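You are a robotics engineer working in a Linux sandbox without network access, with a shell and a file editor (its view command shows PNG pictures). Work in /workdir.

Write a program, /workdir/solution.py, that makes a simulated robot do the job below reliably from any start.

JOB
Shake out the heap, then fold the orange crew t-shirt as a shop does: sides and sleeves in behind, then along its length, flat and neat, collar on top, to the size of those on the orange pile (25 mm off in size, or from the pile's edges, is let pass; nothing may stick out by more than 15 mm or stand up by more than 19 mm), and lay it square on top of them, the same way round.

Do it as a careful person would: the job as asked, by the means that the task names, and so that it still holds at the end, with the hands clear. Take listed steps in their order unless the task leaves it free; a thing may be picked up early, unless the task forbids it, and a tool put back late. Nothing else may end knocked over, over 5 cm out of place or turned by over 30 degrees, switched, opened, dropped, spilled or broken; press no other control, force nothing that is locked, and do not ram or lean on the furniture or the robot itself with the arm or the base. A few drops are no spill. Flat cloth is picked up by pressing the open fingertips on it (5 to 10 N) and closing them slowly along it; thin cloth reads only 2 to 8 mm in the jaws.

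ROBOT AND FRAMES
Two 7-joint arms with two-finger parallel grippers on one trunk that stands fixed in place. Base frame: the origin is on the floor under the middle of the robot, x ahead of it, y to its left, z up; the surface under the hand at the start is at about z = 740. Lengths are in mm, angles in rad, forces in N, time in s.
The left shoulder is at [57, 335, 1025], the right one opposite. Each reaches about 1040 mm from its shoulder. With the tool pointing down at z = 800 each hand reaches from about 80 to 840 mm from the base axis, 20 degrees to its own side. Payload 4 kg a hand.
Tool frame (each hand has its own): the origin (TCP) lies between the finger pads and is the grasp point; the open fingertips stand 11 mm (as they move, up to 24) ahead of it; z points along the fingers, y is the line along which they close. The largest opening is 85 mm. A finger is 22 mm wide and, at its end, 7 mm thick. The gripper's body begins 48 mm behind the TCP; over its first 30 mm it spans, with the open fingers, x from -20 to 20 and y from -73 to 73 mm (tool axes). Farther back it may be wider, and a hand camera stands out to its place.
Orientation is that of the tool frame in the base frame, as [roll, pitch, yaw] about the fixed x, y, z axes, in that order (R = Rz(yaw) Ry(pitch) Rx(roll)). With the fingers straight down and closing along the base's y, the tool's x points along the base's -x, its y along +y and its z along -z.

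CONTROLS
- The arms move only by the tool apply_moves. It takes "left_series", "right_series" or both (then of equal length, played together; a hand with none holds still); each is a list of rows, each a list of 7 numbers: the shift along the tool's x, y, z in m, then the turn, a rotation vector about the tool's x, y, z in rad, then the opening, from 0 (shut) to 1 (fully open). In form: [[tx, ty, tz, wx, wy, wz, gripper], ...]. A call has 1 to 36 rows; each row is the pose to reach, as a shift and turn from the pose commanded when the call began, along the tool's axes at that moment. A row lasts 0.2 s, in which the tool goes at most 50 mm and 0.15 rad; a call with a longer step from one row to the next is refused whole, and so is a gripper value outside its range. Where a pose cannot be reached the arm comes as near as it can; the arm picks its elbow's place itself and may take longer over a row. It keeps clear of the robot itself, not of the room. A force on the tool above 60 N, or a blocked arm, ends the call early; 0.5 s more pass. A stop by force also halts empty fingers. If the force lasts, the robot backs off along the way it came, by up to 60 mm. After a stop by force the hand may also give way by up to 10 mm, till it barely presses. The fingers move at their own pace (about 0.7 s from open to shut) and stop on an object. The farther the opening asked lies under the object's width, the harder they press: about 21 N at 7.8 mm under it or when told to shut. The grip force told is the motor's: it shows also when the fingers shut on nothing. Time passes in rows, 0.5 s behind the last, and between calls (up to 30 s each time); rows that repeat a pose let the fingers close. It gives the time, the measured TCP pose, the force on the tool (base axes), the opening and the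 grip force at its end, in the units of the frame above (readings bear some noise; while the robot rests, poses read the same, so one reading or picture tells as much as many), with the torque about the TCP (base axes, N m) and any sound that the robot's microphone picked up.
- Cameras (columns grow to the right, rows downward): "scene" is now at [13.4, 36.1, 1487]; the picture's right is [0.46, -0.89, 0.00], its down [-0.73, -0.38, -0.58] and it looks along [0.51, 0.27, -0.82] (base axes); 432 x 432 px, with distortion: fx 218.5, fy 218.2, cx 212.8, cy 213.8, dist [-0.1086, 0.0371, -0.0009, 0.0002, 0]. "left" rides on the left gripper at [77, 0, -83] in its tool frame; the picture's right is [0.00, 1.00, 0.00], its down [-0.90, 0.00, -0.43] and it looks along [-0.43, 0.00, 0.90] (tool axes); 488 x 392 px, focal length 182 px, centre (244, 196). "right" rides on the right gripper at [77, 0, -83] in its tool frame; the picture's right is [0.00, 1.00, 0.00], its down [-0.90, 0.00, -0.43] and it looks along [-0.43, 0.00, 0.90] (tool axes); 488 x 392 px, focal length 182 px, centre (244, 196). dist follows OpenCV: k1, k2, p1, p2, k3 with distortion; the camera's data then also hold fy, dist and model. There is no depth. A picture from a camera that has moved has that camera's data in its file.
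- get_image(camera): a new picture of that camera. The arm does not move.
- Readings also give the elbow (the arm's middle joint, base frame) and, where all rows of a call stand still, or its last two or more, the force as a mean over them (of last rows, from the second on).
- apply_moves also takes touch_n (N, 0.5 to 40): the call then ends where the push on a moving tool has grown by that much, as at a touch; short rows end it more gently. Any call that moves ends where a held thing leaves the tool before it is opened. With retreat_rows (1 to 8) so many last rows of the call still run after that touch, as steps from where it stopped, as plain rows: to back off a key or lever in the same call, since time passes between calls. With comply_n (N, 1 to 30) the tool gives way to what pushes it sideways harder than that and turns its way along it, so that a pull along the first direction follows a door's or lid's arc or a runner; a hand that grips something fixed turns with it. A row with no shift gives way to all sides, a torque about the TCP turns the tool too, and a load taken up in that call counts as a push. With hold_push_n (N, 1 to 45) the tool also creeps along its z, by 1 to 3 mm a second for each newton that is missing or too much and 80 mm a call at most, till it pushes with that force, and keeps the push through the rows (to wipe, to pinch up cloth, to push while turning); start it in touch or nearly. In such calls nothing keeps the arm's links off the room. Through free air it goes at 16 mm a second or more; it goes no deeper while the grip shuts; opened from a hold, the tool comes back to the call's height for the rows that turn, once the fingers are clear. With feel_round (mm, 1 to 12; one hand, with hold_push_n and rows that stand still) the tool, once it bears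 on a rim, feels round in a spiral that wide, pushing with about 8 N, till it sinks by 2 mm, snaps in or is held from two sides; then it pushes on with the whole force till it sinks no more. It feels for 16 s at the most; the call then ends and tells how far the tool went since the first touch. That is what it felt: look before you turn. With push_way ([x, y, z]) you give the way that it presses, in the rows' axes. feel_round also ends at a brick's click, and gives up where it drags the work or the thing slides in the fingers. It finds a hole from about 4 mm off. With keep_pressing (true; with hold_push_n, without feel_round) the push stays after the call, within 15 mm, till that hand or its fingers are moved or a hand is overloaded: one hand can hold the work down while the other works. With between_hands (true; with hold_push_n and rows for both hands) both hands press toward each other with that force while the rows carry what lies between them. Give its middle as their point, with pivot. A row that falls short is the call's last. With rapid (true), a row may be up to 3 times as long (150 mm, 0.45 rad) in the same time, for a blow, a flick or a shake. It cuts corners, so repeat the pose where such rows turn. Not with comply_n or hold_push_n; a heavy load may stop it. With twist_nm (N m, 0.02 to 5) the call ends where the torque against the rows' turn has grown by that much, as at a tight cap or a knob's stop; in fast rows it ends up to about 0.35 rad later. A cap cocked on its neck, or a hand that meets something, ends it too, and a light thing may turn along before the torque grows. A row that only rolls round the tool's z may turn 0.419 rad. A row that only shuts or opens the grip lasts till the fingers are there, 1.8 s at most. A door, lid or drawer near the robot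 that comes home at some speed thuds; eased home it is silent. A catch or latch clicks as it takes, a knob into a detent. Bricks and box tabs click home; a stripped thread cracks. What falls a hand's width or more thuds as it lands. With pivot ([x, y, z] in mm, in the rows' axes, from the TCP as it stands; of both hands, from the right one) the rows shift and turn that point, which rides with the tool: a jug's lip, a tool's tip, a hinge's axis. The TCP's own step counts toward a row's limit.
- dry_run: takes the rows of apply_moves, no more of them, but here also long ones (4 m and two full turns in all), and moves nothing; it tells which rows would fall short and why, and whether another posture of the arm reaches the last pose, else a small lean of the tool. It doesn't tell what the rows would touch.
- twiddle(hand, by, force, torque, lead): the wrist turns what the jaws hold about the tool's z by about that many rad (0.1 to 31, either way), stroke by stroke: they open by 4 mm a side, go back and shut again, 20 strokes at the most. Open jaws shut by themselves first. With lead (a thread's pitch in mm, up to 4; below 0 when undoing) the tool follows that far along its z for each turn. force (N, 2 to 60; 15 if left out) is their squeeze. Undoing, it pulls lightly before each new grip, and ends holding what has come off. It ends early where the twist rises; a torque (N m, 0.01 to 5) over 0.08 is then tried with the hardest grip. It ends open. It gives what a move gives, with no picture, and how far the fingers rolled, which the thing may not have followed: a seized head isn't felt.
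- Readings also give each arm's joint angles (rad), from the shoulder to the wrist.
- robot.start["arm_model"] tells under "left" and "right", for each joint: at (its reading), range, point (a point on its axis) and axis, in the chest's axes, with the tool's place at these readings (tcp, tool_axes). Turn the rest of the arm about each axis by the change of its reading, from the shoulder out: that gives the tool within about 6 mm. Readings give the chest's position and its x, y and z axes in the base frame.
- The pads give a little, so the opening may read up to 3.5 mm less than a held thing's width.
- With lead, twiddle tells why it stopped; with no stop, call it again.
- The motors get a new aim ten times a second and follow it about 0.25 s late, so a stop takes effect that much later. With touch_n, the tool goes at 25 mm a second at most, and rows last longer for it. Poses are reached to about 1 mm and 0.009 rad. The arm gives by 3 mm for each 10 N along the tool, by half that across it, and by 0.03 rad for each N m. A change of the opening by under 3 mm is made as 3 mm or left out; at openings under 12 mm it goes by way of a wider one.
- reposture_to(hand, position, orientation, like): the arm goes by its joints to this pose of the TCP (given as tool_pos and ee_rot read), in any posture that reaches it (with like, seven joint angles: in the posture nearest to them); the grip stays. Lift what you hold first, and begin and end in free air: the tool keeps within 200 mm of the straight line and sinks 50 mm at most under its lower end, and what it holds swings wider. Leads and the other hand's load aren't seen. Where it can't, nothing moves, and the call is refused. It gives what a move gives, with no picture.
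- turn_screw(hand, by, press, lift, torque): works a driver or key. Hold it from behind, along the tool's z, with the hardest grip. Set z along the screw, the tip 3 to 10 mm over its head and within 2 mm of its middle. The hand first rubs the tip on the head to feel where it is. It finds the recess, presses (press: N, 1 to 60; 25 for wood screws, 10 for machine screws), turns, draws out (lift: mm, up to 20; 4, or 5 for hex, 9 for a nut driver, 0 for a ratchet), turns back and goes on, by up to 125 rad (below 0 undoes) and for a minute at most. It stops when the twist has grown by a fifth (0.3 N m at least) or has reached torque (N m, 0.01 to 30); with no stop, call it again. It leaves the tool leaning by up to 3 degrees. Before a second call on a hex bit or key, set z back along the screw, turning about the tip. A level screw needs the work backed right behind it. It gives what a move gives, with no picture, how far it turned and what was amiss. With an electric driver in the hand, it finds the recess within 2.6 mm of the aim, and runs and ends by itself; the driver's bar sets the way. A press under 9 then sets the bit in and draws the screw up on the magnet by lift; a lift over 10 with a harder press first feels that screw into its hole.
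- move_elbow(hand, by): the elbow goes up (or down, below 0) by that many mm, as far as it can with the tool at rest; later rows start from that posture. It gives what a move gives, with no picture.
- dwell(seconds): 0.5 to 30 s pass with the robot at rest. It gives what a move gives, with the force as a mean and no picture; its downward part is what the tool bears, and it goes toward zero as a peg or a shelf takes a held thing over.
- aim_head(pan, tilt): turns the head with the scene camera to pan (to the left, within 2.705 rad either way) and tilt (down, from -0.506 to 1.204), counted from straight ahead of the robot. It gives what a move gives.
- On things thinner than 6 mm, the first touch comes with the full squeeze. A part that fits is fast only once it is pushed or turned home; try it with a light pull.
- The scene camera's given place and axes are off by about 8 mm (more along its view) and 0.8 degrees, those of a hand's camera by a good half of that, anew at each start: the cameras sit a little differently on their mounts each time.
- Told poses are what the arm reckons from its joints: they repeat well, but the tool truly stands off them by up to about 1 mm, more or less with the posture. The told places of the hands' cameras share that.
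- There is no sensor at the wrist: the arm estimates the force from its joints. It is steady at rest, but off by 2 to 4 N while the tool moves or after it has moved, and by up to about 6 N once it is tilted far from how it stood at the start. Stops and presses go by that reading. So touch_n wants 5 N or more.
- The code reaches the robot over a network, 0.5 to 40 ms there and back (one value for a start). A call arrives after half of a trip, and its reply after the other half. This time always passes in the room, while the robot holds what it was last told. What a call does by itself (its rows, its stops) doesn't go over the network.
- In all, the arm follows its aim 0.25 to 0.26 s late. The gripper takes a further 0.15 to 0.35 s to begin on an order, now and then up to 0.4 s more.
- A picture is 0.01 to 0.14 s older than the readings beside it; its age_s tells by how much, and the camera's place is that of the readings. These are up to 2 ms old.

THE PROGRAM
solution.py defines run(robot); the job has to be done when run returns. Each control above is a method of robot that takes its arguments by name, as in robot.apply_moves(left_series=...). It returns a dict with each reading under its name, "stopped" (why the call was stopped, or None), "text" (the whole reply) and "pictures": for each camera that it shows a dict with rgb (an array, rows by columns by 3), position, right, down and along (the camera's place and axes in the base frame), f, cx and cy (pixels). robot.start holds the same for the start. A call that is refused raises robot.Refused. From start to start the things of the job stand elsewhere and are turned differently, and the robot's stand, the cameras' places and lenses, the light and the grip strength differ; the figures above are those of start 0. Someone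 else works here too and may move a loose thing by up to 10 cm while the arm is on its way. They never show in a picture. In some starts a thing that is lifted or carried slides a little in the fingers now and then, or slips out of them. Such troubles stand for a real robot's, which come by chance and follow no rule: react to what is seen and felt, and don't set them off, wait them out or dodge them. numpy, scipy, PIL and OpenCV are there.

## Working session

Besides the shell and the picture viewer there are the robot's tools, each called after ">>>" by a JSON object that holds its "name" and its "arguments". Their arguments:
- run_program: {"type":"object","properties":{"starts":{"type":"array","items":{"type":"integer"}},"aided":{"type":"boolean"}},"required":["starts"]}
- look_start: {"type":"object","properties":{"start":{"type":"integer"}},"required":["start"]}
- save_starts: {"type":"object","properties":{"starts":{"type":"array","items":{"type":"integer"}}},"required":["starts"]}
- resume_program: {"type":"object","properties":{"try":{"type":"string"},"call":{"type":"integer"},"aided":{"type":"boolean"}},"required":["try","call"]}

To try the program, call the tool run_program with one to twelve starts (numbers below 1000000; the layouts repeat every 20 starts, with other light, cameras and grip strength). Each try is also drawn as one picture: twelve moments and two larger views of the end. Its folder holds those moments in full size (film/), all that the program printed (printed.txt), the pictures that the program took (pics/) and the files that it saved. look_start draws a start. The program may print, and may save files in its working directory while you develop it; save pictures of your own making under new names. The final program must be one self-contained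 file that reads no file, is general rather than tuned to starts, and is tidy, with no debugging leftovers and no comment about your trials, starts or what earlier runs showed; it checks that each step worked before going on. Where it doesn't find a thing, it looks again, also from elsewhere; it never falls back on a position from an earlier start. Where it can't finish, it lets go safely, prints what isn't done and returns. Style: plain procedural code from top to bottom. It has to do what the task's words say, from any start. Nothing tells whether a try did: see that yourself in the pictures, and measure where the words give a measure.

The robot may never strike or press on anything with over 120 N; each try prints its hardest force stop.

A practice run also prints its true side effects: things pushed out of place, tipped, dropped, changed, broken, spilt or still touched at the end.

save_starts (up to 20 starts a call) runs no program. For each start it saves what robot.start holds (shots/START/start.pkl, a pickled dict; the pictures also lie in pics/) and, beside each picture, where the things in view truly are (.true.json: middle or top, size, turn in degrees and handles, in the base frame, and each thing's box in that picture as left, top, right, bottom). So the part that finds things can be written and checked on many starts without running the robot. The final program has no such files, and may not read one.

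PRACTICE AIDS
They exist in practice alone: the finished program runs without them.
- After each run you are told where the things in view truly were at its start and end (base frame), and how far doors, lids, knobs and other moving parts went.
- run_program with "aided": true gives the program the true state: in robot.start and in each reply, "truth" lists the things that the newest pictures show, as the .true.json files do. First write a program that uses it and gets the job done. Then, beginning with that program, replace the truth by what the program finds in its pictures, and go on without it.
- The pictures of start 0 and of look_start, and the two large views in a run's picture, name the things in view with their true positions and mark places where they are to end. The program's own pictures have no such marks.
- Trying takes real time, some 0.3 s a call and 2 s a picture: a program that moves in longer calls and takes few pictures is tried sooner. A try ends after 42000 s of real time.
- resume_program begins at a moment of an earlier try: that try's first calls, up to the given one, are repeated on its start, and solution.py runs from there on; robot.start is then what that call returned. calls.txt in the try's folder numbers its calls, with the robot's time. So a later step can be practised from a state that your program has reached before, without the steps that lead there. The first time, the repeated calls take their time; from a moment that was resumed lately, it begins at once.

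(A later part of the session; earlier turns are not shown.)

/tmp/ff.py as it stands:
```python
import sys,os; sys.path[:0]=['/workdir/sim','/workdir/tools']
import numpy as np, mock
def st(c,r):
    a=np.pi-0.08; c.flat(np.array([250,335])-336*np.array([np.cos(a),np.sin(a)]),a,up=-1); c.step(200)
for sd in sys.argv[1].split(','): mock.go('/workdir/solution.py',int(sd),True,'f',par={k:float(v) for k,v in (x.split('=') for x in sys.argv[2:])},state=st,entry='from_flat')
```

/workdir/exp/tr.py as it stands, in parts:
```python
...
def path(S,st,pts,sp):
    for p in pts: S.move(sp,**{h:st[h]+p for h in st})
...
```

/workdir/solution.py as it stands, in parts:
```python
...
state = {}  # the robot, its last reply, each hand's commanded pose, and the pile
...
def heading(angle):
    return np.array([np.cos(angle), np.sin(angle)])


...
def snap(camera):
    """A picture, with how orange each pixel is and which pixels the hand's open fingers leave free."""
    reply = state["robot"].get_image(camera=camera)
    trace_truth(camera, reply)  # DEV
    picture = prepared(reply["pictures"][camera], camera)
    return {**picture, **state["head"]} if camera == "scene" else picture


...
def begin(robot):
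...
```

```bash
cd /workdir; sed -n 961,1345p /tmp/final.py
```

```text
        effort = 0 if enough else min(effort + 1, 2)
    raise Snag("the folded corner could not be pinched alone")


def fetch_corner(fit):
    """Where the corner has slipped from the fingers and fallen beyond the diagonal, pinch it there and draw it out."""
    let_go(["left"])
    corner = best_spot(look(), fit, "left", [-1, -1], 18)
    if corner.sum() > 100:
        raise Snag("the corner fell back onto the shirt")
    spot, target = placed(fit, [corner, OPENED_CORNER])
    pinch({"left": spot}, {"left": table_axes("left", spot)}, placed(fit, [0, 247]), 38.0)
    carry(["left"], {"left": tips_on(target, TABLE + 42, table_axes("left", target))}, speed=200.0)


def open_flap(shirt, fit):
    """Turn the folded corner of the hem out, so that the shirt lies open; the left hand keeps it.

    The corner is found by the hem's stitching and the shadow of the side's edge.
    """
    stitch = 208 + faint_line(shirt["picture"], fit, np.array([208, 430]), np.array([0, -150]), [1, 0], 33, [(-7, 0.5), (0, -1), (7, 0.5)])
    edge = 480 + faint_line(shirt["picture"], fit, np.array([180, 480]), np.array([-110, 0]), [0, 1], 48, [(-4, 1), (3, -1)])
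    back = pinch_flap(fit, np.array([stitch - 3, edge - 17]), anchored(fit, shirt, [1, 1.2], 925))
    target = placed(fit, OPENED_CORNER + [0, back])
    try:
        swing_over({"left": arch(held_places()["left"], target, state["left"]["axes"], table_axes("left", target), 42)})
    except Setback as setback:
        print("Fetching the corner, as", setback)
        fetch_corner(fit)
        back = 0
    anchor = anchored(fit, shirt, [1, 0.55], 262)
    if follow(anchor, snap("scene"))["in place"] < 0.12:
        raise Snag("the cloth beneath came along with the corner")
    return {**anchor, "held corner": [-212, 20 + back]}


def strip_width(up):
    """How wide the shirt is folded: narrower toward the hem, which is to lie hidden and where the sides are to meet."""
    return state["pile"]["size"][1] + np.interp(up, [0, 320, 620], [-52, 3, 4])


def fold_right_side(frame):
    """Fold the side whose sleeve and corner the hands hold onto the back.

    A hand that stands far out holds the sleeve's end, low down. Nearer in it holds the sleeve's top,
    and the loose end rolls into the fold and swells it, so that the fold is tucked in farther there.
    """
    across, up = unplaced(frame, held_places()["right"])
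    loose = np.interp(across, [-266, -254], [0, 1])
    sleeve = [across, 497 + loose * (up - 509)]
    crease = np.c_[loose * np.interp(SIDE_LEVELS, [150, 480], [0, 10]) - strip_width(SIDE_LEVELS) / 2, SIDE_LEVELS]
    return fold_over(frame, crease, [-1, 0], {"left": placed(frame, frame["held corner"]), "right": placed(frame, sleeve)},
                     {"left": 34, "right": 38}, {"right": pointing(1.1, 0.55, 1.25)}, 5)


def fold_left_side(frame):
    """Fold the other side onto the back, so that the strip is as wide as the pile."""
    shirt = look()
    fit = settle(frame, *resample(shirt["outline"], 4))
    edges = edges_across(unplaced(fit, shirt["outline"]), -1, SIDE_LEVELS)
    middles = edges + strip_width(SIDE_LEVELS) / 2
    fit["seam"] = -np.median(edges[1:4])  # how far from the new crease the two sides will meet at the hem
    middle, at_hem = np.percentile(middles[SIDE_LEVELS > 320], 25), np.median(middles[1:4])
    middles = np.interp(SIDE_LEVELS, [0, 320], [np.clip(middle, at_hem - 25, at_hem), middle])
    crease = np.c_[middles + strip_width(SIDE_LEVELS) / 2, SIDE_LEVELS]
    points = {"right": best_spot(shirt, fit, "right", [1, 0.5], 16), "left": best_spot(shirt, fit, "left", [1, -1], 16)}
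    if abs(middle) > 70 or points["left"][0] - crease[0, 0] < 40 or points["right"][0] - crease[-1, 0] < 90:
        raise Setback("the shirt does not lie with one side folded and the other out")
    spots = {hand: placed(fit, points[hand]) for hand in HANDS}
    pinch(spots, {hand: table_axes(hand, spots[hand], None, lean) for hand, lean in zip(HANDS, (0.58, 0.86))}, placed(fit, [0, 300]), 38.0)
    return fold_over(anchored(fit, shirt, [-1, 0], -60), crease, [1, 0], held_places(), {"left": 10, "right": 48},
                     {"right": pointing(-0.5, 0.35, 1.1)}, 6)


def strip_in(shirt, fit, length):
    """The pattern's frame, set on the middle of the upper part of a shirt folded to about a length, and the outline in it."""
    local = unplaced(fit, shirt["outline"])
    low, high = local[:, 1].min(), local[:, 1].max()
    sides = [edges_across(local, side, np.linspace(max(low + 30, high - 330), high - 65, 12)) for side in (-1, 1)]
    if abs(high - low - length) > 85 or abs(np.median(sides[1] - sides[0]) - state["pile"]["size"][1]) > 70:
        raise Setback("a fold did not give the size that it should")
    frame = {"origin": placed(fit, [np.median(np.mean(sides, axis=0)), 0]), "angle": fit["angle"]}
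    return frame, unplaced(frame, shirt["outline"])


def fold_length(frame):
    """Fold the hem up over the back, held where the two sides meet so that they cannot fall open.

    The hem is lifted and laid again till the packet is as long as the pile.
    """
    shirt, seam, length = look(), frame["seam"], state["pile"]["size"][0] - 2
    if np.ptp(unplaced(frame, shirt["outline"])[:, 1]) < length + 45:
        return frame
    frame, local = strip_in(shirt, frame, LENGTH)
    hem, bearing = np.median(local[local[:, 1] < local[:, 1].min() + 45, 1]), frame["angle"] - np.pi / 2
    level = local[:, 1].max() - length
    sides = [np.polyval(edge_line(local, side, (hem + 35, hem + 115)), hem + 19) for side in (-1, 1)]
    across = np.clip(sides[1] - seam - 20, np.mean(sides) - 35, np.mean(sides) + 5)
    spot = placed(frame, [across, edge_at(local, across, -1) + 20])
    pinch({"left": spot}, {"left": table_axes("left", spot, bearing)}, placed(frame, [across, 130]), 74.0,
          layers=3, force=10.0, thickness=(2.8, JAWS))
    anchor, crease = anchored(frame, shirt, [0, 1], level + 90), np.linspace([100, level], [-100, level], 30)
    slack = np.clip(25 + 11 * state["reply"]["left_gripper_width"], 60, 110)
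    target = np.array([across - np.mean(sides), 2 * level - unplaced(frame, held_places()["left"])[1] - slack])
    start, way_back, first = state["left"]["axes"], [], 0
    for _ in range(4):
        poses = arch(spot, placed(frame, target), start, pointing(bearing, 0.52, bearing - 2.1), 36, 140)
        swing_over({"left": way_back + poses[first:]})
        picture = snap("scene")
        frame = follow(anchor, picture)
        gaps = edge_gaps(picture, placed(frame, crease), np.tile(heading(bearing), (len(crease), 1)), TABLE + 19, 90)
        short = np.nanmedian(gaps) if np.isfinite(gaps).sum() > 3 else 0.0
        if short > 50 or abs(bow_of(gaps)[1]) > 25:
            swing_over({"left": poses[-2::-1] + [tips_on(spot, TABLE + 25, start)]})
            spread_out(["left"], TABLE + LAYER * 3, 74.0)
            raise Setback("only a part of the hem came along")
        if abs(short) < 6:
            break
        target[1] += np.clip(1.8 * short, -70, 90)
        first = 3 if short < 0 else 5
        way_back = poses[-2:first - 2:-1]
    move(shifted(["left"], -7 * UP), speed=150.0)
    let_go(["left"], -38 * heading(bearing), 30.0)
    return frame


def at_fold(hand, bearing, pitch=0.0):
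    """A hand that leans in from the packet's side, closes across its fold, and is pitched toward a bearing."""
    return rotation(at_height(pitch * heading(bearing - np.pi / 2), 0)) @ pointing(bearing - SIDE[hand] * 1.52, 0.62)


def holding(grip, middle, z, bearing, slope=0.0):
    """Both hands at the packet's fold, to either side of a point; the packet runs down from it, sloping toward a bearing."""
    toward_collar = at_height(np.sin(slope) * heading(bearing), -np.cos(slope))
    offset = at_height(grip["half"] * heading(bearing + np.pi / 2), 0) + grip["stagger"] * toward_collar
    choices = []
    for pitch in np.arange(0, 1.55, 0.04):
        axes = {hand: at_fold(hand, bearing, pitch) for hand in HANDS}
        poses = {hand: {"at": at_height(middle, z) + SIDE[hand] * offset - tips_ahead(5) * axes[hand][:, 2], "axes": axes[hand]} for hand in HANDS}
        strain = sum(max(abs(wrist_span(hand, *poses[hand].values()) - 510) - 180, 0) for hand in HANDS)
        choices.append((strain + 20 * abs(pitch - 0.47 * slope), poses))
    return min(choices, key=lambda choice: choice[0])[1]


def pile_sides(picture):
    """How broad the orange is to the head's camera, in rows across the left and the right side of the pile's far half."""
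    pile = state["pile"]
    places = np.stack(np.meshgrid(np.arange(40, 131, 5.0), np.arange(100, 200, 1.0), indexing="ij"), -1)
    orange = np.array([orange_at([picture], at_height(placed(pile, places * [1, side]), pile["top"])) for side in (1, -1)])
    return np.sum(orange > orange_level(orange), axis=2)


def drift_on_pile(bare, width):
    """How far to the left of the pile's middle the far half of a packet of some width lies, going by the sides that show.

    The camera looks from the left, so the pile hides a little overhang there, and the packet's height feigns some on the right.
    """
    pile, picture = state["pile"], snap("scene")
    beyond, half = np.percentile(pile_sides(picture) - bare, 75, axis=1), pile["size"][1] / 2
    aside = unplaced(pile, picture["position"][:2])[1]
    overhangs = beyond + [0.067 * max(aside - half, 0), -0.022 * (aside + half)]
    weights = np.clip(beyond / 4, 0.05, 1)
    return weights @ ((overhangs + half - width / 2) * [1, -1]) / weights.sum()


def lay_on_pile(grip, length, width):
    """Lay the hanging packet on the pile, collar first, and draw it into place; where it lies askew, lift it and lay it again."""
    pile, bare = state["pile"], pile_sides(snap("scene"))
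    upright = 0.04 * (600 - pile["origin"][0])  # nearer in the hands stand more upright, and the fold falls farther behind them
    far, near = length / 2 + 18, -length / 2 + 20 + upright
    drag = np.clip(1035 - distance(placed(pile, [far, grip["half"]]), SHOULDER["left"][:2]), 0, 65)
    course = [(far + drag, length + 25, 0.0), (far + drag, length - 10, 0.0), (far + drag - 40, length - 40, 0.1),
              (far + 0.8 * drag - 120, length - 115, 0.4), (near + 0.5 * drag + 120, 135, 0.9), (near + 0.3 * drag + 40, 60, 1.3), (near, 22, 1.5)]
    way_back, turn = [], 0.0
    for enough in (14, 18, 22):
        legs = [holding(grip, placed(pile, [along, turn * (along - near)]), pile["top"] + height, pile["angle"] + turn / 2, slope)
                for along, height, slope in course]
        carry(HANDS, *way_back, legs[0], {"rows": 2}, speed=250.0)
        carry(HANDS, *legs[1:], {}, speed=250.0)
        drift = drift_on_pile(bare, width)
        if abs(drift) < enough:
            break
        turn -= np.clip(drift, -40, 40) / 260
        way_back = legs[-2:1:-1]


def lift_onto_pile(frame):
    """Lift the packet by its fold, and lay it on the pile with its front up and its collar away."""
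    find_pile(state["pile"]["origin"])
    packet, pile = shirt_in([picture_from_above(placed(frame, [0, 490]))], TABLE + 16), state["pile"]
    frame, local = strip_in(packet, frame, pile["size"][0])
    sides, shoulders = ([edges_across(local, side, local[:, 1].min() + np.array(levels)).mean() for side in (-1, 1)]
                        for levels in ([30, 40], [200, 240, 280]))
    width = shoulders[1] - shoulders[0]
    half = np.clip(62 + 0.4 * (pile["size"][1] + 2 - width), 60, 70)  # hands that stand farther apart let the sides open out more
    across = {hand: np.mean(sides) + SIDE[hand] * half for hand in HANDS}
    crease = {hand: edge_at(local, across[hand], -1) for hand in HANDS}
    length = local[:, 1].max() - (crease["left"] + crease["right"]) / 2
    if sides[1] - sides[0] < width - 80 or abs(crease["left"] - crease["right"]) > 45:
        raise Setback("the fold is crooked")
    print("The shirt is folded to %.0f by %.0f mm; the pile measures %.0f by %.0f mm." % (length, width, *pile["size"]))
    spots = {hand: placed(frame, [across[hand], crease[hand] + 18]) for hand in HANDS}
    start, bearing = (spots["left"] + spots["right"]) / 2, frame["angle"] - np.pi / 2
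    pinch(spots, {hand: at_fold(hand, bearing) for hand in HANDS}, packet["middle"], 64.0, layers=3, tilt=0.16, thickness=(5.0, JAWS))
    drift = np.mean(shoulders) - np.mean(sides) + 7
    grip = {"half": half, "stagger": (crease["left"] - crease["right"]) / 2 + drift * half / 230}
    way = -(length - 15) * heading(bearing)
    rising = [holding(grip, start + 0.7 * (1 - np.cos(phase)) * way, TABLE + 25 + (length - 15) * np.sin(phase), bearing, phase - 1.57)
              for phase in (0.4, 0.8, 1.2, 1.57)]
    carry(HANDS, *rising, holding(grip, start + 0.5 * way, pile["top"] + length + 25, bearing), speed=350.0)
    lay_on_pile(grip, length, width)


def leave_on_pile():
    """Draw the fingers back from under the fold, and take the left hand out of the right one's way."""
    let_go(HANDS, -48 * heading(state["pile"]["angle"]), 30.0)
    move({"left": in_air("left", (450, 250, 1100))}, speed=650.0)


def bumps_on_pile():
    """The places where the laid shirt stands up from its usual level, and by how much; the highest first."""
    pile = state["pile"]
    pictures = [picture_from_above(pile["origin"] + [0, aside]) for aside in (60, -60)]
    places = placed(pile, np.stack(np.meshgrid(np.arange(-165, 150, 1.5), np.arange(-120, 121, 1.5), indexing="ij"), -1))
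    heights = heights_at(pictures, places, pile["top"] + np.arange(-10, 70, 2.0))
    heights, bumps = heights - np.median(heights), []
    for _ in range(5):
        top = np.unravel_index(heights.argmax(), heights.shape)
        bumps.append((places[top], heights[top]))
        heights[np.linalg.norm(places - places[top], axis=-1) < 42] = 0
    return bumps


def pat_flat():
    """Press down with one open finger whatever stands up from the laid shirt; gives the height of the highest bump that is left."""
    pile = state["pile"]
    for enough in (3, 3, 9, np.inf):
        bumps = bumps_on_pile()
        if bumps[0][1] < enough:
            return bumps[0][1]
        legs = []
        for place in [place for place, height in bumps if height >= 3]:
            axes = table_axes("right", place)
            between = place + 36 * axes[:2, 1] * np.sign(axes[:2, 1] @ (pile["origin"] - place))
            high, low = ({"right": {**tips_on(between, pile["top"] + z, axes, 65), "open": 65.0}} for z in (62, 6))
            legs += [high, {**low, "speed": 130.0}, {}, high]
        move(legs[0], {}, speed=650.0)
        move(*legs[1:], speed=400.0)


def overhang():
    """How far the cloth reaches beyond the pile's near, right, far and left edge."""
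    pile = state["pile"]
    found = patches(orange_at([picture_from_above(pile["origin"])], at_height(GRID, pile["top"] + 6)), GRID, 40000)
    local = unplaced(pile, min(found, key=lambda patch: distance(patch["middle"], pile["origin"]))["outline"])
    return np.r_[-local.min(0), local.max(0)] - np.tile(pile["size"] / 2, 2)


# ---------------------------------------------------------------- the job

def check_time():
    if state["reply"]["clock"] > TIME_LIMIT:
        raise DeadEnd("the shirt would not lie flat in the time")


def find_pile(spot):
    """Look for the pile near a spot and then elsewhere, till it is seen from straight above."""
    elsewhere = [(480.0, -380.0), (760.0, -380.0), (620.0, -50.0)]
    for _ in range(7):
        found = patches(orange_at([picture_from_above(spot)], at_height(GRID, PILE_RIM)), GRID, 40000)
        if found:
            pile = rectangle_of(min(found, key=lambda patch: patch["middle"][1])["outline"])
            spot, last = pile["origin"], spot
            if distance(spot, last) < 25:
                state["pile"] = {**pile, "top": PILE_RIM + 7}
                return
        elif elsewhere:
            spot = np.array(elsewhere.pop(0))
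    raise DeadEnd("the orange pile is not to be seen")


def adjust_hand_camera():
    """Correct the right camera's place, so that the pile seems to stand still while the camera moves and turns over it."""
    places = placed(state["pile"], np.stack(np.meshgrid(np.arange(-230, 231.0), np.arange(-190, 191.0), indexing="ij"), -1))
    effects, middles = [], []
    for aside, yaw in ((80, 0.0), (-80, 0.0), (0, 1.3)):
        picture = picture_from_above(state["pile"]["origin"] + [0, aside], yaw)
        found = patches(orange_at([picture], at_height(places, PILE_RIM)), places, 40000)
        if not found:
            return
        effects.append(np.c_[np.eye(2), heading(yaw), heading(yaw + np.pi / 2), picture["position"][:2] - state["pile"]["origin"]])
        middles.append(found[0]["middle"])
    ahead, aside, shrink = np.linalg.lstsq(np.vstack(effects), np.hstack(middles), rcond=None)[0][2:]
    correction = np.array([-ahead, -aside, (picture["position"][2] - PILE_RIM) * shrink / (1 - shrink)])
    if np.abs(correction).max() < 25:
        state["correction"] = correction


def free_hands(keep_right=False):
    """Set down what the hands hold, and take them up open; the right hand may keep its hold."""
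    hands = ["left"] if keep_right and holds("right") else HANDS
    aloft = [hand for hand in HANDS if holds(hand) and state[hand]["at"][2] > TABLE + 120]
    try:
        if hands == HANDS and len(aloft) == 2:
            span = min(hands_apart(), 500)
            move(abreast(np.array([450.0, 330.0]), 1100, span, 0.0), abreast(np.array([700.0, 330.0]), TABLE + 110, span, 0.0))
        elif hands == HANDS and aloft:
            hand, other = aloft[0], OTHER[aloft[0]]
            move(shifted([other], 60 * UP), {other: in_air(other, at_height(DRAWING[hand][2], 1080)), hand: in_air(hand, [480, 280, 1300])},
                 {hand: in_air(hand, [620, 280, TABLE + 130])})
    except Setback as setback:
        print("Letting go where the hands are, as", setback)
    hands = [hand for hand in hands if holds(hand) or state[hand]["at"][2] < TABLE + 150]
    if hands:
        let_go(hands)


def begin(robot):
    state.update(robot=robot, reply=robot.start, head={}, correction=np.zeros(3), yaws={"left": 0.0, "right": 0.0})
    for hand in HANDS:
        state[hand] = {**measured(hand), "open": JAWS}
    unwound = {hand: azimuth(hand, state[hand]["at"]) - SIDE[hand] * robot.start[hand + "_joint angles"][6] / 2 for hand in HANDS}
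    move({hand: {"at": state[hand]["at"] + 60 * UP, "axes": pointing(unwound[hand])} for hand in HANDS},
         {"left": camera_over("left", (560, 480), 1250), "right": camera_over("right", (590, -250), 1230, 0.0, 0.15)}, speed=650.0)
    note(robot.aim_head(pan=0.3, tilt=0.6))
    find_pile(np.array([620.0, -250.0]))
    adjust_hand_camera()
    find_pile(state["pile"]["origin"])


def persist(step, frame):
    """Run a step that begins with a look; where it is set back, let go and run it once more."""
    for last in (False, True):
        try:
            return step(frame)
        except Setback as setback:
            free_hands()
            if last:
                raise
            print("Once more, as", setback)


def fold_and_lay():
    """Shake the shirt out, fold it and lay it on the pile, beginning anew whenever it loses its shape."""
    snagged = False
    for setbacks in range(12):
        try:
            if setbacks:
                check_time()
                free_hands(keep_right=True)
            frame = fold_right_side(open_flap(*shake_out(snagged)))
            frame = persist(fold_left_side, frame)
            frame = persist(fold_length, frame)
            return persist(lift_onto_pile, frame)
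        except Setback as setback:
            print("Beginning anew, as", setback)
            snagged = isinstance(setback, Snag) and not snagged
    raise DeadEnd("the shirt lost its shape again and again")


def clear_hands():
    try:
        free_hands()
        go_and_look({hand: {**in_air(hand, PARKED[hand]), "open": JAWS} for hand in HANDS})
    except Setback as setback:
        print("The hands may not be clear:", setback)


def run(robot):
    missing = "the shirt is not folded and laid on the pile"
    try:
        begin(robot)
        fold_and_lay()
        missing = "the shirt on the pile is not flattened and checked"
        leave_on_pile()
        bump, beyond = pat_flat(), overhang()
    except (Setback, DeadEnd) as reason:
        print("Not done: %s, as %s." % (missing, reason))
        return clear_hands()
    print("The shirt lies folded on the pile, at most %.0f mm beyond its edges and %.0f mm uneven." % (max(beyond.max(), 0), bump))
    if beyond.max() > 25 or bump > 19:
        print("Not done: it does not lie as square and flat as asked.")
```

```bash
cd /workdir; sleep 100; cat /tmp/m1.out | tail -20; cat local/m_1/log.txt | cut -c1-220 | head -40; cat /tmp/f2.out | tail; cat src/z_dev.py; cat tools/ff.py
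```

```text
2.9   . begin<run 12 | l [524,470,1142] F[0, 0, 0] w85.0 lag2 q[-0.1, 0.1, 0.2, 1.5, -0.0, 1.1, 0.0] | r [525,-248,1136] F[0, 0, 0] w85.0 lag2 q[0.7, 0.3, 0.7, 1.3, -0.2, 1.5, 0.0]  t0
5.1   . picture_from_above<find_pile 3 | l [480,659,1150] F[0, 0, 0] w85.0 lag1 q[-0.4, 0.4, 0.4, 1.1, -0.2, 1.4, 0.1] | r [526,-250,1136] F[0, 0, 0] w85.0 lag0 q[0.7, 0.3, 0.7, 1.3, -0.2, 1.5, 0.0]  t0
5.1   pic right
6.0   . picture_from_above<find_pile 2 | l [480,660,1150] F[0, 0, 0] w85.0 lag0 q[-0.4, 0.4, 0.4, 1.1, -0.2, 1.4, 0.1] | r [564,-254,1136] F[0, 0, 0] w85.0 lag0 q[0.6, 0.4, 0.7, 1.1, -0.3, 1.5, 0.1]  t0
6.0   pic right
6.0 pile {origin=[659,-254] angle=0.23 size=[351,271] top=779}
6.9   . picture_from_above<adjust_hand_camera 2 | l [480,660,1150] F[0, 0, 0] w85.0 lag0 q[-0.4, 0.4, 0.4, 1.1, -0.2, 1.4, 0.1] | r [565,-175,1136] F[0, 0, 0] w85.0 lag1 q[0.7, 0.5, 0.7, 1.1, -0.3, 1.6, -0.1]  t1
6.9   pic right
8.0   . picture_from_above<adjust_hand_camera 3 | l [480,660,1150] F[0, 0, 0] w85.0 lag0 q[-0.4, 0.4, 0.4, 1.1, -0.2, 1.4, 0.1] | r [565,-333,1136] F[0, 0, 0] w85.0 lag1 q[0.4, 0.4, 0.7, 1.2, -0.3, 1.5, 0.2]  t1
8.0   pic right
9.7   . picture_from_above<adjust_hand_camera 6 | l [480,660,1150] F[0, 0, 0] w85.0 lag0 q[-0.4, 0.4, 0.4, 1.1, -0.2, 1.4, 0.1] | r [633,-344,1136] F[0, 0, 0] w85.0 lag0 q[0.0, 0.7, 0.4, 0.6, -0.4, 1.9, 1.5]  t1
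9.7   pic right
9.7 camera [2.18,2.30,-4.50] [[655,-256],[654,-254],[658,-255]]
11.4   . picture_from_above<find_pile 6 | l [480,660,1150] F[0, 0, 0] w85.0 lag0 q[-0.4, 0.4, 0.4, 1.1, -0.2, 1.4, 0.1] | r [565,-254,1136] F[0, 0, 0] w85.0 lag0 q[0.6, 0.4, 0.7, 1.1, -0.2, 1.5, 0.0]  t2
11.4   pic right
11.4 pile {origin=[660,-252] angle=0.23 size=[347,269] top=779}
12.7   . look<shake_out 4 | l [308,381,1293] F[0, 0, 0] w85.0 lag1 q[-0.2, -0.3, 0.1, 1.4, -0.1, 1.7, 0.3] | r [373,36,1193] F[0, 0, 0] w85.0 lag1 q[1.2, 0.1, 0.3, 1.4, 0.0, 1.3, -0.2]  t2
12.7   pic left
12.7   pic right
12.7 FIT {score=478 origin=[991,132] angle=1.36 ink=0.00 face=None area=71 neck=0.86 sh=[0.67,0.51] sl=[0.00,0.00] side=[0.00,0.00] hem=[0.00,0.00]}
13.8   . take_with<take_anywhere 3 | l [477,656,1152] F[0, 0, 0] w85.0 lag5 q[-0.4, 0.4, 0.4, 1.1, -0.2, 1.4, 0.1] | r [354,101,1003] F[0, 0, 0] w85.0 lag3 q[1.1, 0.5, 0.2, 1.3, -0.1, 1.3, 0.1]  t3
13.8 pinch {right=[353,102]} 50 0
15.3   . press_and_shut<pinch 5 | l [480,660,1150] F[0, 0, 0] w85.0 lag0 q[-0.4, 0.4, 0.4, 1.1, -0.2, 1.4, 0.1] | r [353,102,766] F[0, 0, 0] w50.0 lag2 q[1.1, 0.8, 0.2, 1.6, -0.2, 0.8, 0.1]  t7
16.2   . press_and_shut<pinch 2 | r [353,102,764] F[0, 0, 0] w3.0 lag0 q[1.1, 0.8, 0.2, 1.6, -0.2, 0.7, 0.1]  t11
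17.5   . press_and_shut<pinch 4 | r [353,102,788] F[0, 0, 0] w3.0 lag1 q[1.1, 0.8, 0.2, 1.6, -0.2, 0.8, 0.1]  t18
19.6   . take_lowest_point<lay_from_far_ends 8 | l [520,640,1080] F[0, 0, 0] w85.0 lag0 q[-0.4, 0.5, 0.3, 1.1, -0.2, 1.4, 0.1] | r [450,255,1541] F[0, 0, 0] w3.0 lag4 q[1.1, 0.2, 0.2, 1.0, -0.2, 0.4, 0.1]  t26
21.3   . shake<take_lowest_point 6 | r [450,255,1545] F[0, 0, 0] w3.0 lag0 q[1.1, 0.2, 0.2, 1.0, -0.2, 0.4, 0.1]  t32
21.3   pic scene
21.3 hang right 740
24.2   . take_lowest_point<lay_from_far_ends 12 | l [476,212,1033] F[0, 0, 0] w85.0 lag1 q[0.2, 0.0, -0.1, 1.9, -0.0, 0.7, 0.0] | r [833,84,1305] F[0, 0, 0] w3.0 lag0 q[0.4, 0.7, -0.2, 1.1, -0.3, -0.2, 0.4]  t41
24.2   pic left
24.2 trail 181 682
25.9   . take_lowest_point<lay_from_far_ends 6 | l [476,212,1033] F[0, 0, 0] w85.0 lag2 q[0.3, 0.3, 0.1, 1.5, -0.0, 1.3, -1.4]  t46
25.9 pinch {left=[674,103]} 50 0
28.0   . press_and_shut<pinch 8 | l [674,103,764] F[0, 0, 0] w50.0 lag2 q[0.5, 1.1, 0.4, 1.0, -0.4, 1.1, -2.6]  t52
28.9   . press_and_shut<pinch 2 | l [674,103,764] F[0, 0, 1] w3.0 lag0 q[0.5, 1.1, 0.4, 1.0, -0.4, 1.1, -2.6]  t55
30.2   . press_and_shut<pinch 4 | l [674,103,788] F[0, 0, 0] w3.0 lag1 q[0.5, 1.1, 0.5, 0.9, -0.4, 1.2, -2.6]  t59
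32.3   . take_lowest_point<lay_from_far_ends 8 | l [616,101,1064] F[0, 0, 0] w3.0 lag2 q[0.6, 0.5, 0.2, 1.2, 0.0, 1.2, -0.9] | r [588,-155,1148] F[0, 0, 0] w3.0 lag2 q[0.6, 0.2, 0.5, 1.4, -0.2, 1.1, 0.1]  t65
34.9   . take_lowest_point<lay_from_far_ends 8 | l [590,100,1541] F[0, 0, 0] w3.0 lag4 q[0.4, -0.0, -0.0, 1.1, -0.0, 0.6, 0.0] | r [480,-260,1080] F[0, 0, 0] w84.6 lag0 q[0.5, 0.3, 0.5, 1.4, -0.1, 1.5, 0.2]  t69
36.6   . shake<take_lowest_point 6 | l [590,100,1545] F[0, 0, 0] w3.0 lag0 q[0.4, -0.0, -0.0, 1.1, -0.0, 0.6, 0.0]  t72


import os, re, time
START = int(re.findall(r"\d+", os.getcwd())[-1])
TIME_LIMIT = float(os.environ.get("TL", TIME_LIMIT))
MOCK = "/local/" in os.getcwd()
K = int(os.environ.get("VAR", START)) % 12
T0 = time.time()
LOG = open("log.txt", "w", buffering=1)


def brief(x):
    if isinstance(x, dict):
        return "{" + " ".join("%s=%s" % (k, brief(v)) for k, v in x.items()) + "}"
    if isinstance(x, (np.ndarray, list, tuple)):
        return "[" + ",".join(brief(v) for v in x) + "]"
    return ("%.0f" if abs(x) > 8 else "%.2f") % x if isinstance(x, (float, np.floating)) else str(x)


def log(*a):
    print("%.1f" % state["reply"]["clock"], *[brief(x) for x in a], file=LOG)


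def trace(rows, r):
    import inspect
    who = [f.function for f in inspect.stack()[2:8] if f.function not in ("move", "play", "carry", "go_and_look", "<module>")][:2]
    log("  .", "<".join(who), len(next(iter(rows.values()))), *["| %s %s F%s w%.1f lag%.0f q%s" % (h[0], brief(r[h + "_tool_pos"]), np.round(r[h + "_wrist_force"]).astype(int).tolist(), r[h + "_gripper_width"], lag(h, rows[h][-1]), np.round(r[h + "_joint angles"], 1).tolist()) for h in rows], r["stopped"] or "", "t%d" % (time.time() - T0))
    state.setdefault("tape", []).append({h: [(p["at"].tolist(), p["axes"].tolist(), p["open"]) for p in v] for h, v in rows.items()})
    if "/local/" in os.getcwd():
        import json
        json.dump(state["tape"], open("tape.json", "w"))


def trace_truth(camera, r):
    if camera == "scene":
        import json
        state.setdefault("arms", []).append({k: np.asarray(v).tolist() for k, v in state["reply"].items() if k.endswith(("_elbow", "_tool_pos", "_ee_rot"))})
        json.dump(state["arms"], open("arms.json", "w"))
    t = r.get("truth") or []
    t = t["things"] if isinstance(t, dict) else t
    log("  pic", camera, *[{k: v for k, v in th.items() if k not in ("name", "box")} for th in t if th["name"].startswith("orange") or state.get("all")])


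def share_met(fit, across, up):
    """How well the shirt follows the pattern's edge within a range across and a range up."""
    part = (EDGE[:, 0] >= min(across)) & (EDGE[:, 0] <= max(across)) & (EDGE[:, 1] >= up[0]) & (EDGE[:, 1] <= up[1])
    return float(fit["met"][part].mean())


def log_fit(fit, shirt):
    log("FIT", dict(score=fit["score"], origin=fit["origin"], angle=wrapped(fit["angle"]), ink=fit["ink"], face=fit.get("face"), area=shirt["area"] / 1000, neck=share_met(fit, (-85, 85), (600, 700)),
                    sh=[share_met(fit, (s * 85, s * 200), (600, 700)) for s in (-1, 1)], sl=[share_met(fit, (s * 200, s * 400), (380, 700)) for s in (-1, 1)],
                    side=[share_met(fit, (s * 235, s * 260), (30, 370)) for s in (-1, 1)], hem=[share_met(fit, (s * 150, s * 250), (0, 100)) for s in (-1, 1)]))


def peek(tag, both=False):
    log(tag)
    snap("scene")


def profile(tag):
    log(tag)
    state["all"] = tag == "end"
    snap("scene")


def finale():
    pile = state["pile"]
    go_and_look({"right": camera_over("right", np.minimum(pile["origin"], [600, 0]) + [-60, -300], 1080, 1.0, 0.75)})
    snap("right")


def from_flat(robot):
    begin(robot)
    fit = {"origin": np.array([930.0, 250.0]), "angle": np.pi / 2 + 0.07, "score": 0, "ink": 0}
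    shirt = look()
    fit = settle(fit, *resample(shirt["outline"], 4))
    spots = {"left": placed(fit, [-222, 20]), "right": placed(fit, [-330, 520])}
    pinch(spots, {"left": table_axes("left", spots["left"]), "right": table_axes("right", spots["right"], -0.68)}, placed(fit, [0, 300]), 40.0)
    frame = fold_right_side({**anchored(fit, shirt, [1, 0.55], 262), "held corner": [-212, 20]})
    lift_onto_pile(fold_length(fold_left_side(frame)))
    leave_on_pile()
    log("END", pat_flat(), overhang())
import sys,os; sys.path[:0]=['/workdir/sim','/workdir/tools']
import numpy as np, mock
def st(c,r):
    a=np.pi+0.07; c.flat(np.array([930,250])+336*np.array([np.cos(a),np.sin(a)]),a,up=-1); c.step(200)
for sd in sys.argv[1].split(','): mock.go(os.environ.get('SOL','/workdir/solution.py'),int(sd),True,'f',par={k:float(v) for k,v in (x.split('=') for x in sys.argv[2:])},state=st,entry='from_flat')
```

```bash
cd /workdir; grep -n "pile\b\|pile=\|cam_off\|offset\|rng" sim/mock.py | head -50; tail -5 local/m_1/log.txt | cut -c1-200; tail -5 local/f_2/log.txt | cut -c1-200; cat /tmp/m1.out /tmp/f2.out
```

```text
22:        s.rng=r=np.random.default_rng(seed); s.out=out; os.makedirs(out+'/pics',exist_ok=True); s.aided=aided; s.n=0; s.t=0.; s.active=0.; s.frames=[]; s.minc={}; s.maxF=0
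32:        x,y,a=piles[seed%20]; a=np.radians(a+90); s.pile=(np.array([x,y]),a); c.box[8:12]=[x/1000,y/1000,np.cos(a),np.sin(a)]
39:        c=s.c; f=f'/workdir/sim/heaps/{c.nc}_{seed%40}.npy'; r=np.random.default_rng(seed%40)
67:        c=s.c; z=740.; d=P[:2]-s.pile[0]; a=s.pile[1]
86:            if a['pin'] is not None and s.slip and s.rng.random()<s.slip*DT: c.w[a['pin'][0]]=c.w0[0]; a['pin']=None; a['ghost']=s.t+.2; a['w']=14.; a['g0']=a['g']; a['g']=14.; a['ts']=s.t; print('  [mock] slip',h)
178:        a=s.pile[1]; f=np.array([np.cos(a),np.sin(a)]); r=np.array([f[1],-f[0]]); g=c.geo; L=g['neck'][1]
181:            draw(np.c_[s.pile[0]+U[:,:1]*r*.95+((U[:,1:]-L+186+sh)*.925-9)*f,np.full(8,z)],T,v4(np.c_[U[T.ravel()],np.full(21,1 if z==779 else .6)]),0)
192:        return np.clip(cv2.GaussianBlur(img.reshape(Hh,W,3),(0,0),.6)*s.gain+s.rng.normal(0,2,(Hh,W,3)),0,255).astype(np.uint8)
202:            X=s.c.x[:s.c.nc,:3]*1000; k=X[s.c.keys].round().tolist(); r['truth']=[dict(name='orange crew t-shirt',centre=X.mean(0).round().tolist(),top_z=round(X[:,2].max()),own_corners=k[:4],neck=k[4]),dict(name='folded crew t-shirt',centre=[*s.pile[0],769],yaw=np.degrees(s.pile[1])-90,size=[286,372,20])]
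214:        try: exec(compile(open(prog).read(),prog,'exec'),g); g[entry](r)
52.5 pinch {left=[551,312]} 50 0
54.6   . press_and_shut<pinch 8 | l [551,312,766] F[0, 0, 6] w50.0 lag3 q[0.3, 0.8, 0.4, 1.7, -0.5, 0.7, -2.1]  t107
55.5   . press_and_shut<pinch 2 | l [550,312,764] F[0, 0, 1] w4.5 lag0 q[0.3, 0.8, 0.4, 1.7, -0.5, 0.7, -2.1]  t109
56.8   . press_and_shut<pinch 4 | l [551,312,788] F[0, 0, 0] w4.5 lag1 q[0.3, 0.8, 0.5, 1.7, -0.5, 0.8, -2.1]  t112
59.3   . raise_between<lay_from_far_ends 10 | l [521,652,1438] F[0, 0, 0] w4.5 lag1 q[-0.1, -0.1, 0.5, 1.2, 0.0, 0.8, -1.0] | r [522,1.80,1438] F[0, 0, 0] w3.0 lag1 q[1.2, -0.0, 0.6, 1.2, 0.0, 0.8, -0
58.6   pic right {centre=[464,218,756] top_z=813 own_corners=[[372,229,766],[336,192,756],[397,161,751],[421,296,746]] neck=[278,204,741]}
58.6 strip [[-139,-140,-139,-139,-136,-135,-134],[123,127,125,131,136,143,150]] 308 666
58.6 packet [-129,125] [-130,145] {left=312 right=329} 346
58.6 pinch {left=[601,293] right=[595,172]} 64 0
61.1   . press_and_shut<pinch 10 | l [602,304,770] F[0, 0, 15] w64.0 lag6 q[-0.7, 1.3, -0.9, 1.3, 0.3, 1.0, 1.4] | r [598,162,770] F[0, 0, 15] w64.0 lag6 q[0.4, 1.2, -0.3, 0.9, -0.4, 0.9, 1.3]  t116
```

```bash
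cd /workdir; cat > /tmp/chk.py <<'E'
import ast,sys,builtins,symtable
src=open(sys.argv[1]).read(); tree=ast.parse(src)
top=symtable.symtable(src,'x','exec')
glob={s.get_name() for s in top.get_symbols() if s.is_assigned() or s.is_imported() or s.is_namespace()}
used=set()
def walk(t):
    for s in t.get_symbols():
        if s.is_referenced() and (s.is_global() or t is top):
            used.add(s.get_name())
            if s.get_name() not in glob and not hasattr(builtins,s.get_name()): print("UNDEF",t.get_name(),s.get_name())
        if t is not top and s.is_local() and not s.is_referenced() and s.get_name()!='_' and not any(s.get_name() in [x.get_name() for x in c.get_symbols() if x.is_free()] for c in t.get_children()) and s.get_name()!='.0': print("unused local",t.get_name(),s.get_name())
    for c in t.get_children(): walk(c)
walk(top)
print("unused globals",glob-used)
import re
print(sorted(set(re.findall(r'state\["([a-z ]+)"\]',src))))
print(max(len(l) for l in src.splitlines()))
E
python3 /tmp/chk.py /tmp/final.py
```

```text
unused local in_air yaw
unused local in_air away
unused local table_axes least
unused local table_axes off
unused local waypoints start
unused local waypoints end
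unused local send at
unused local send axes
unused local move part
unused local move poses
unused local shifted shift
unused local resample marks
unused local edges_across local
unused local edges_across side
unused local press_and_shut axes
unused local press_and_shut width
unused local press_and_shut force
unused local press_and_shut level
unused local press_and_shut down
unused local pinch inward
unused local pinch tilt
unused local pinch closing
unused local let_go width
unused local spread_out level
unused local spread_out width
unused local spread_out rise
unused local spread_out spots
unused local abreast middle
unused local abreast z
unused local abreast span
unused local abreast bearing
unused local lay_down span
unused local lay_down anchor
unused local arch first
unused local arch target
unused local arch height
unused local arch rise
unused local arch tilt
unused local arch yaw
unused local arch last_tilt
unused local arch last_yaw
unused local fold_over grips
unused local fold_over slack
unused local fold_over ending
unused local fold_over start
unused local fold_over half
unused local fold_over way_back
unused local fold_over first
unused local fold_over arches
unused local fold_length hem
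unused local holding middle
unused local holding z
unused local holding offset
unused local holding axes
unused local pile_sides picture
unused local pile_sides pile
unused local pile_sides places
unused local lay_on_pile turn
unused local lift_onto_pile across
unused local genexpr levels
unused local begin unwound
unused globals {'HALF_WIDTH', 'run'}
['correction', 'head', 'left', 'pile', 'reply', 'robot', 'yaws']
147
```

```bash
cd /workdir; sed -n 22,36p sim/mock.py | cut -c1-330; grep -n "def pic\|def render\|def camera\|err" sim/mock.py | cut -c1-260; grep -m1 "folded crew" local/m_1/log.txt | cut -c1-300; grep -n HALF_WIDTH src/*.py tools/*.py
```

```text
        s.rng=r=np.random.default_rng(seed); s.out=out; os.makedirs(out+'/pics',exist_ok=True); s.aided=aided; s.n=0; s.t=0.; s.active=0.; s.frames=[]; s.minc={}; s.maxF=0
        st=pickle.load(open(f'/workdir/shots/{seed%20}/start.pkl','rb')); s.c=c=cloth.Cloth(par={**cloth.PAR,**(par or {})}); s.tex=texture(c.geo); s.slip=(par or {}).get('slip',0)
        s.head=list(st['head pan, tilt']); s.sc={k:v for k,v in st['pictures']['scene'].items() if k!='rgb'}; s.a={}
        for h in H:
            q=np.array(st[h+'_joint angles']); p,R,_,_=kin.fk(h,q); pc=st['pictures'][h]; p0=np.array(st[h+'_tool_pos']); R0=Rot.from_euler('xyz',st[h+'_ee_rot']).as_matrix()
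            s.a[h]=dict(q=q,p=p,R=R,cp=p.copy(),cR=R.copy(),f=[(p.copy(),R.copy())]*2,w=85.,g=85.,pin=None,F=np.zeros(3),sq=0.,stall=False,
                        mount=(R0.T@(pc['position']-p0),R0.T@np.stack([pc['right'],pc['down'],pc['along']],1)))
        s.err={k:(r.normal(0,e/1.7,3),Rot.from_rotvec(r.normal(0,np.radians(e/10)/1.7,3)).as_matrix()) for k,e in(('scene',8),('left',4.5),('right',4.5))}
        s.gain=r.uniform(.7,1.1)*r.uniform(.93,1.07,3)
        piles=[(588,-189,-91),(668,-250,-77),(656,-302,-75),(614,-313,-90),(578,-208,-86),(616,-203,-93),(514,-189,-105),(574,-299,-86),(650,-230,-82),(619,-314,-88),(545,-185,-103),(640,-280,-90),(746,-200,-100),(677,-324,-83),(570,-188,-100),(530,-201,-91),(555,-248,-102),(576,-252,-78),(549,-217,-83),(630,-250,-88)]
        x,y,a=piles[seed%20]; a=np.radians(a+90); s.pile=(np.array([x,y]),a); c.box[8:12]=[x/1000,y/1000,np.cos(a),np.sin(a)]
        s.quiet=0; s.sync(True)
        if isinstance(state,np.ndarray): c.x[:c.nc]=state; s.quiet=99
        elif state is not None: state(c,r)
        else: s.heap(seed)
29:        s.err={k:(r.normal(0,e/1.7,3),Rot.from_rotvec(r.normal(0,np.radians(e/10)/1.7,3)).as_matrix()) for k,e in(('scene',8),('left',4.5),('right',4.5))}
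162:    def camera(s,cam):
167:    def render(s,p,W,Hh,X=None,arms=None):
198:            p=s.camera(cam); dp,dR=s.err[cam]; A=np.stack([p['right'],p['down'],p['along']],1); B=A@dR; tr={**p,'position':p['position']+A@dp,'right':B[:,0],'down':B[:,1],'along':B[:,2]}
212:    out=f'/workdir/local/{tag}_{seed}'; shutil.rmtree(out,ignore_errors=True); r=Robot(seed,out,aided,par,state); os.chdir(out); g={'__name__':'sol'}; t=time.time()
src/d_fit.py:9:HALF_WIDTH, LENGTH, LETTERING = 243.0, 673.0, 457.0
```

```bash
cd /workdir; sed -i 's/^HALF_WIDTH, LENGTH, LETTERING = 243.0, 673.0, 457.0/LENGTH, LETTERING = 673.0, 457.0/' src/d_fit.py; cat > /tmp/cam.py <<'E'
import sys,os; sys.path[:0]=['/workdir/sim','/workdir/tools']
import numpy as np, mock
src=open('/workdir/solution.py').read()+'''
def only(robot):
    begin(robot)
    p=snap("right"); dp,dR=robot.err["right"]; A=np.stack([p['right'],p['down'],p['along']],1); B=A@dR
    true=A@dp+ np.r_[(B[:,2]-A[:,2])[:2]*460,0]
    a=robot.pile[1]; o=robot.pile[0]-9*heading(a)
    print("true err",true.round(1),"corr",state["correction"].round(1),"pile",state["pile"]["origin"].round(1),o.round(1),state["pile"]["size"].round(1))
'''
open('/tmp/cam_sol.py','w').write(src)
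for sd in (3,6,12,24,27): mock.go('/tmp/cam_sol.py',sd,True,'c',state=lambda c,r: None,entry='only')
E
timeout 200 python3 /tmp/cam.py 2>&1 | grep -v "^\[" | cut -c1-200; tail -3 local/f_2/log.txt | cut -c1-200; cat /tmp/f2.out
```

```text
125.4   . picture_from_above<overhang 2 | l [480,660,1150] F[0, 0, 0] w85.0 lag0 q[-0.0, 0.5, 1.2, 1.1, -0.6, 1.6, 0.4] | r [554,-304,1136] F[0, 0, 0] w85.0 lag0 q[-0.2, 0.4, -0.4, 1.2, 0.2, 1.5, -0.2
125.4   pic right {centre=[572,-319,880] top_z=1139 own_corners=[[598,-138,790],[724,-456,767],[486,-167,799],[597,-371,849]] neck=[643,-237,928]}
125.4 END 48 [208,60,-5.80,126]
```

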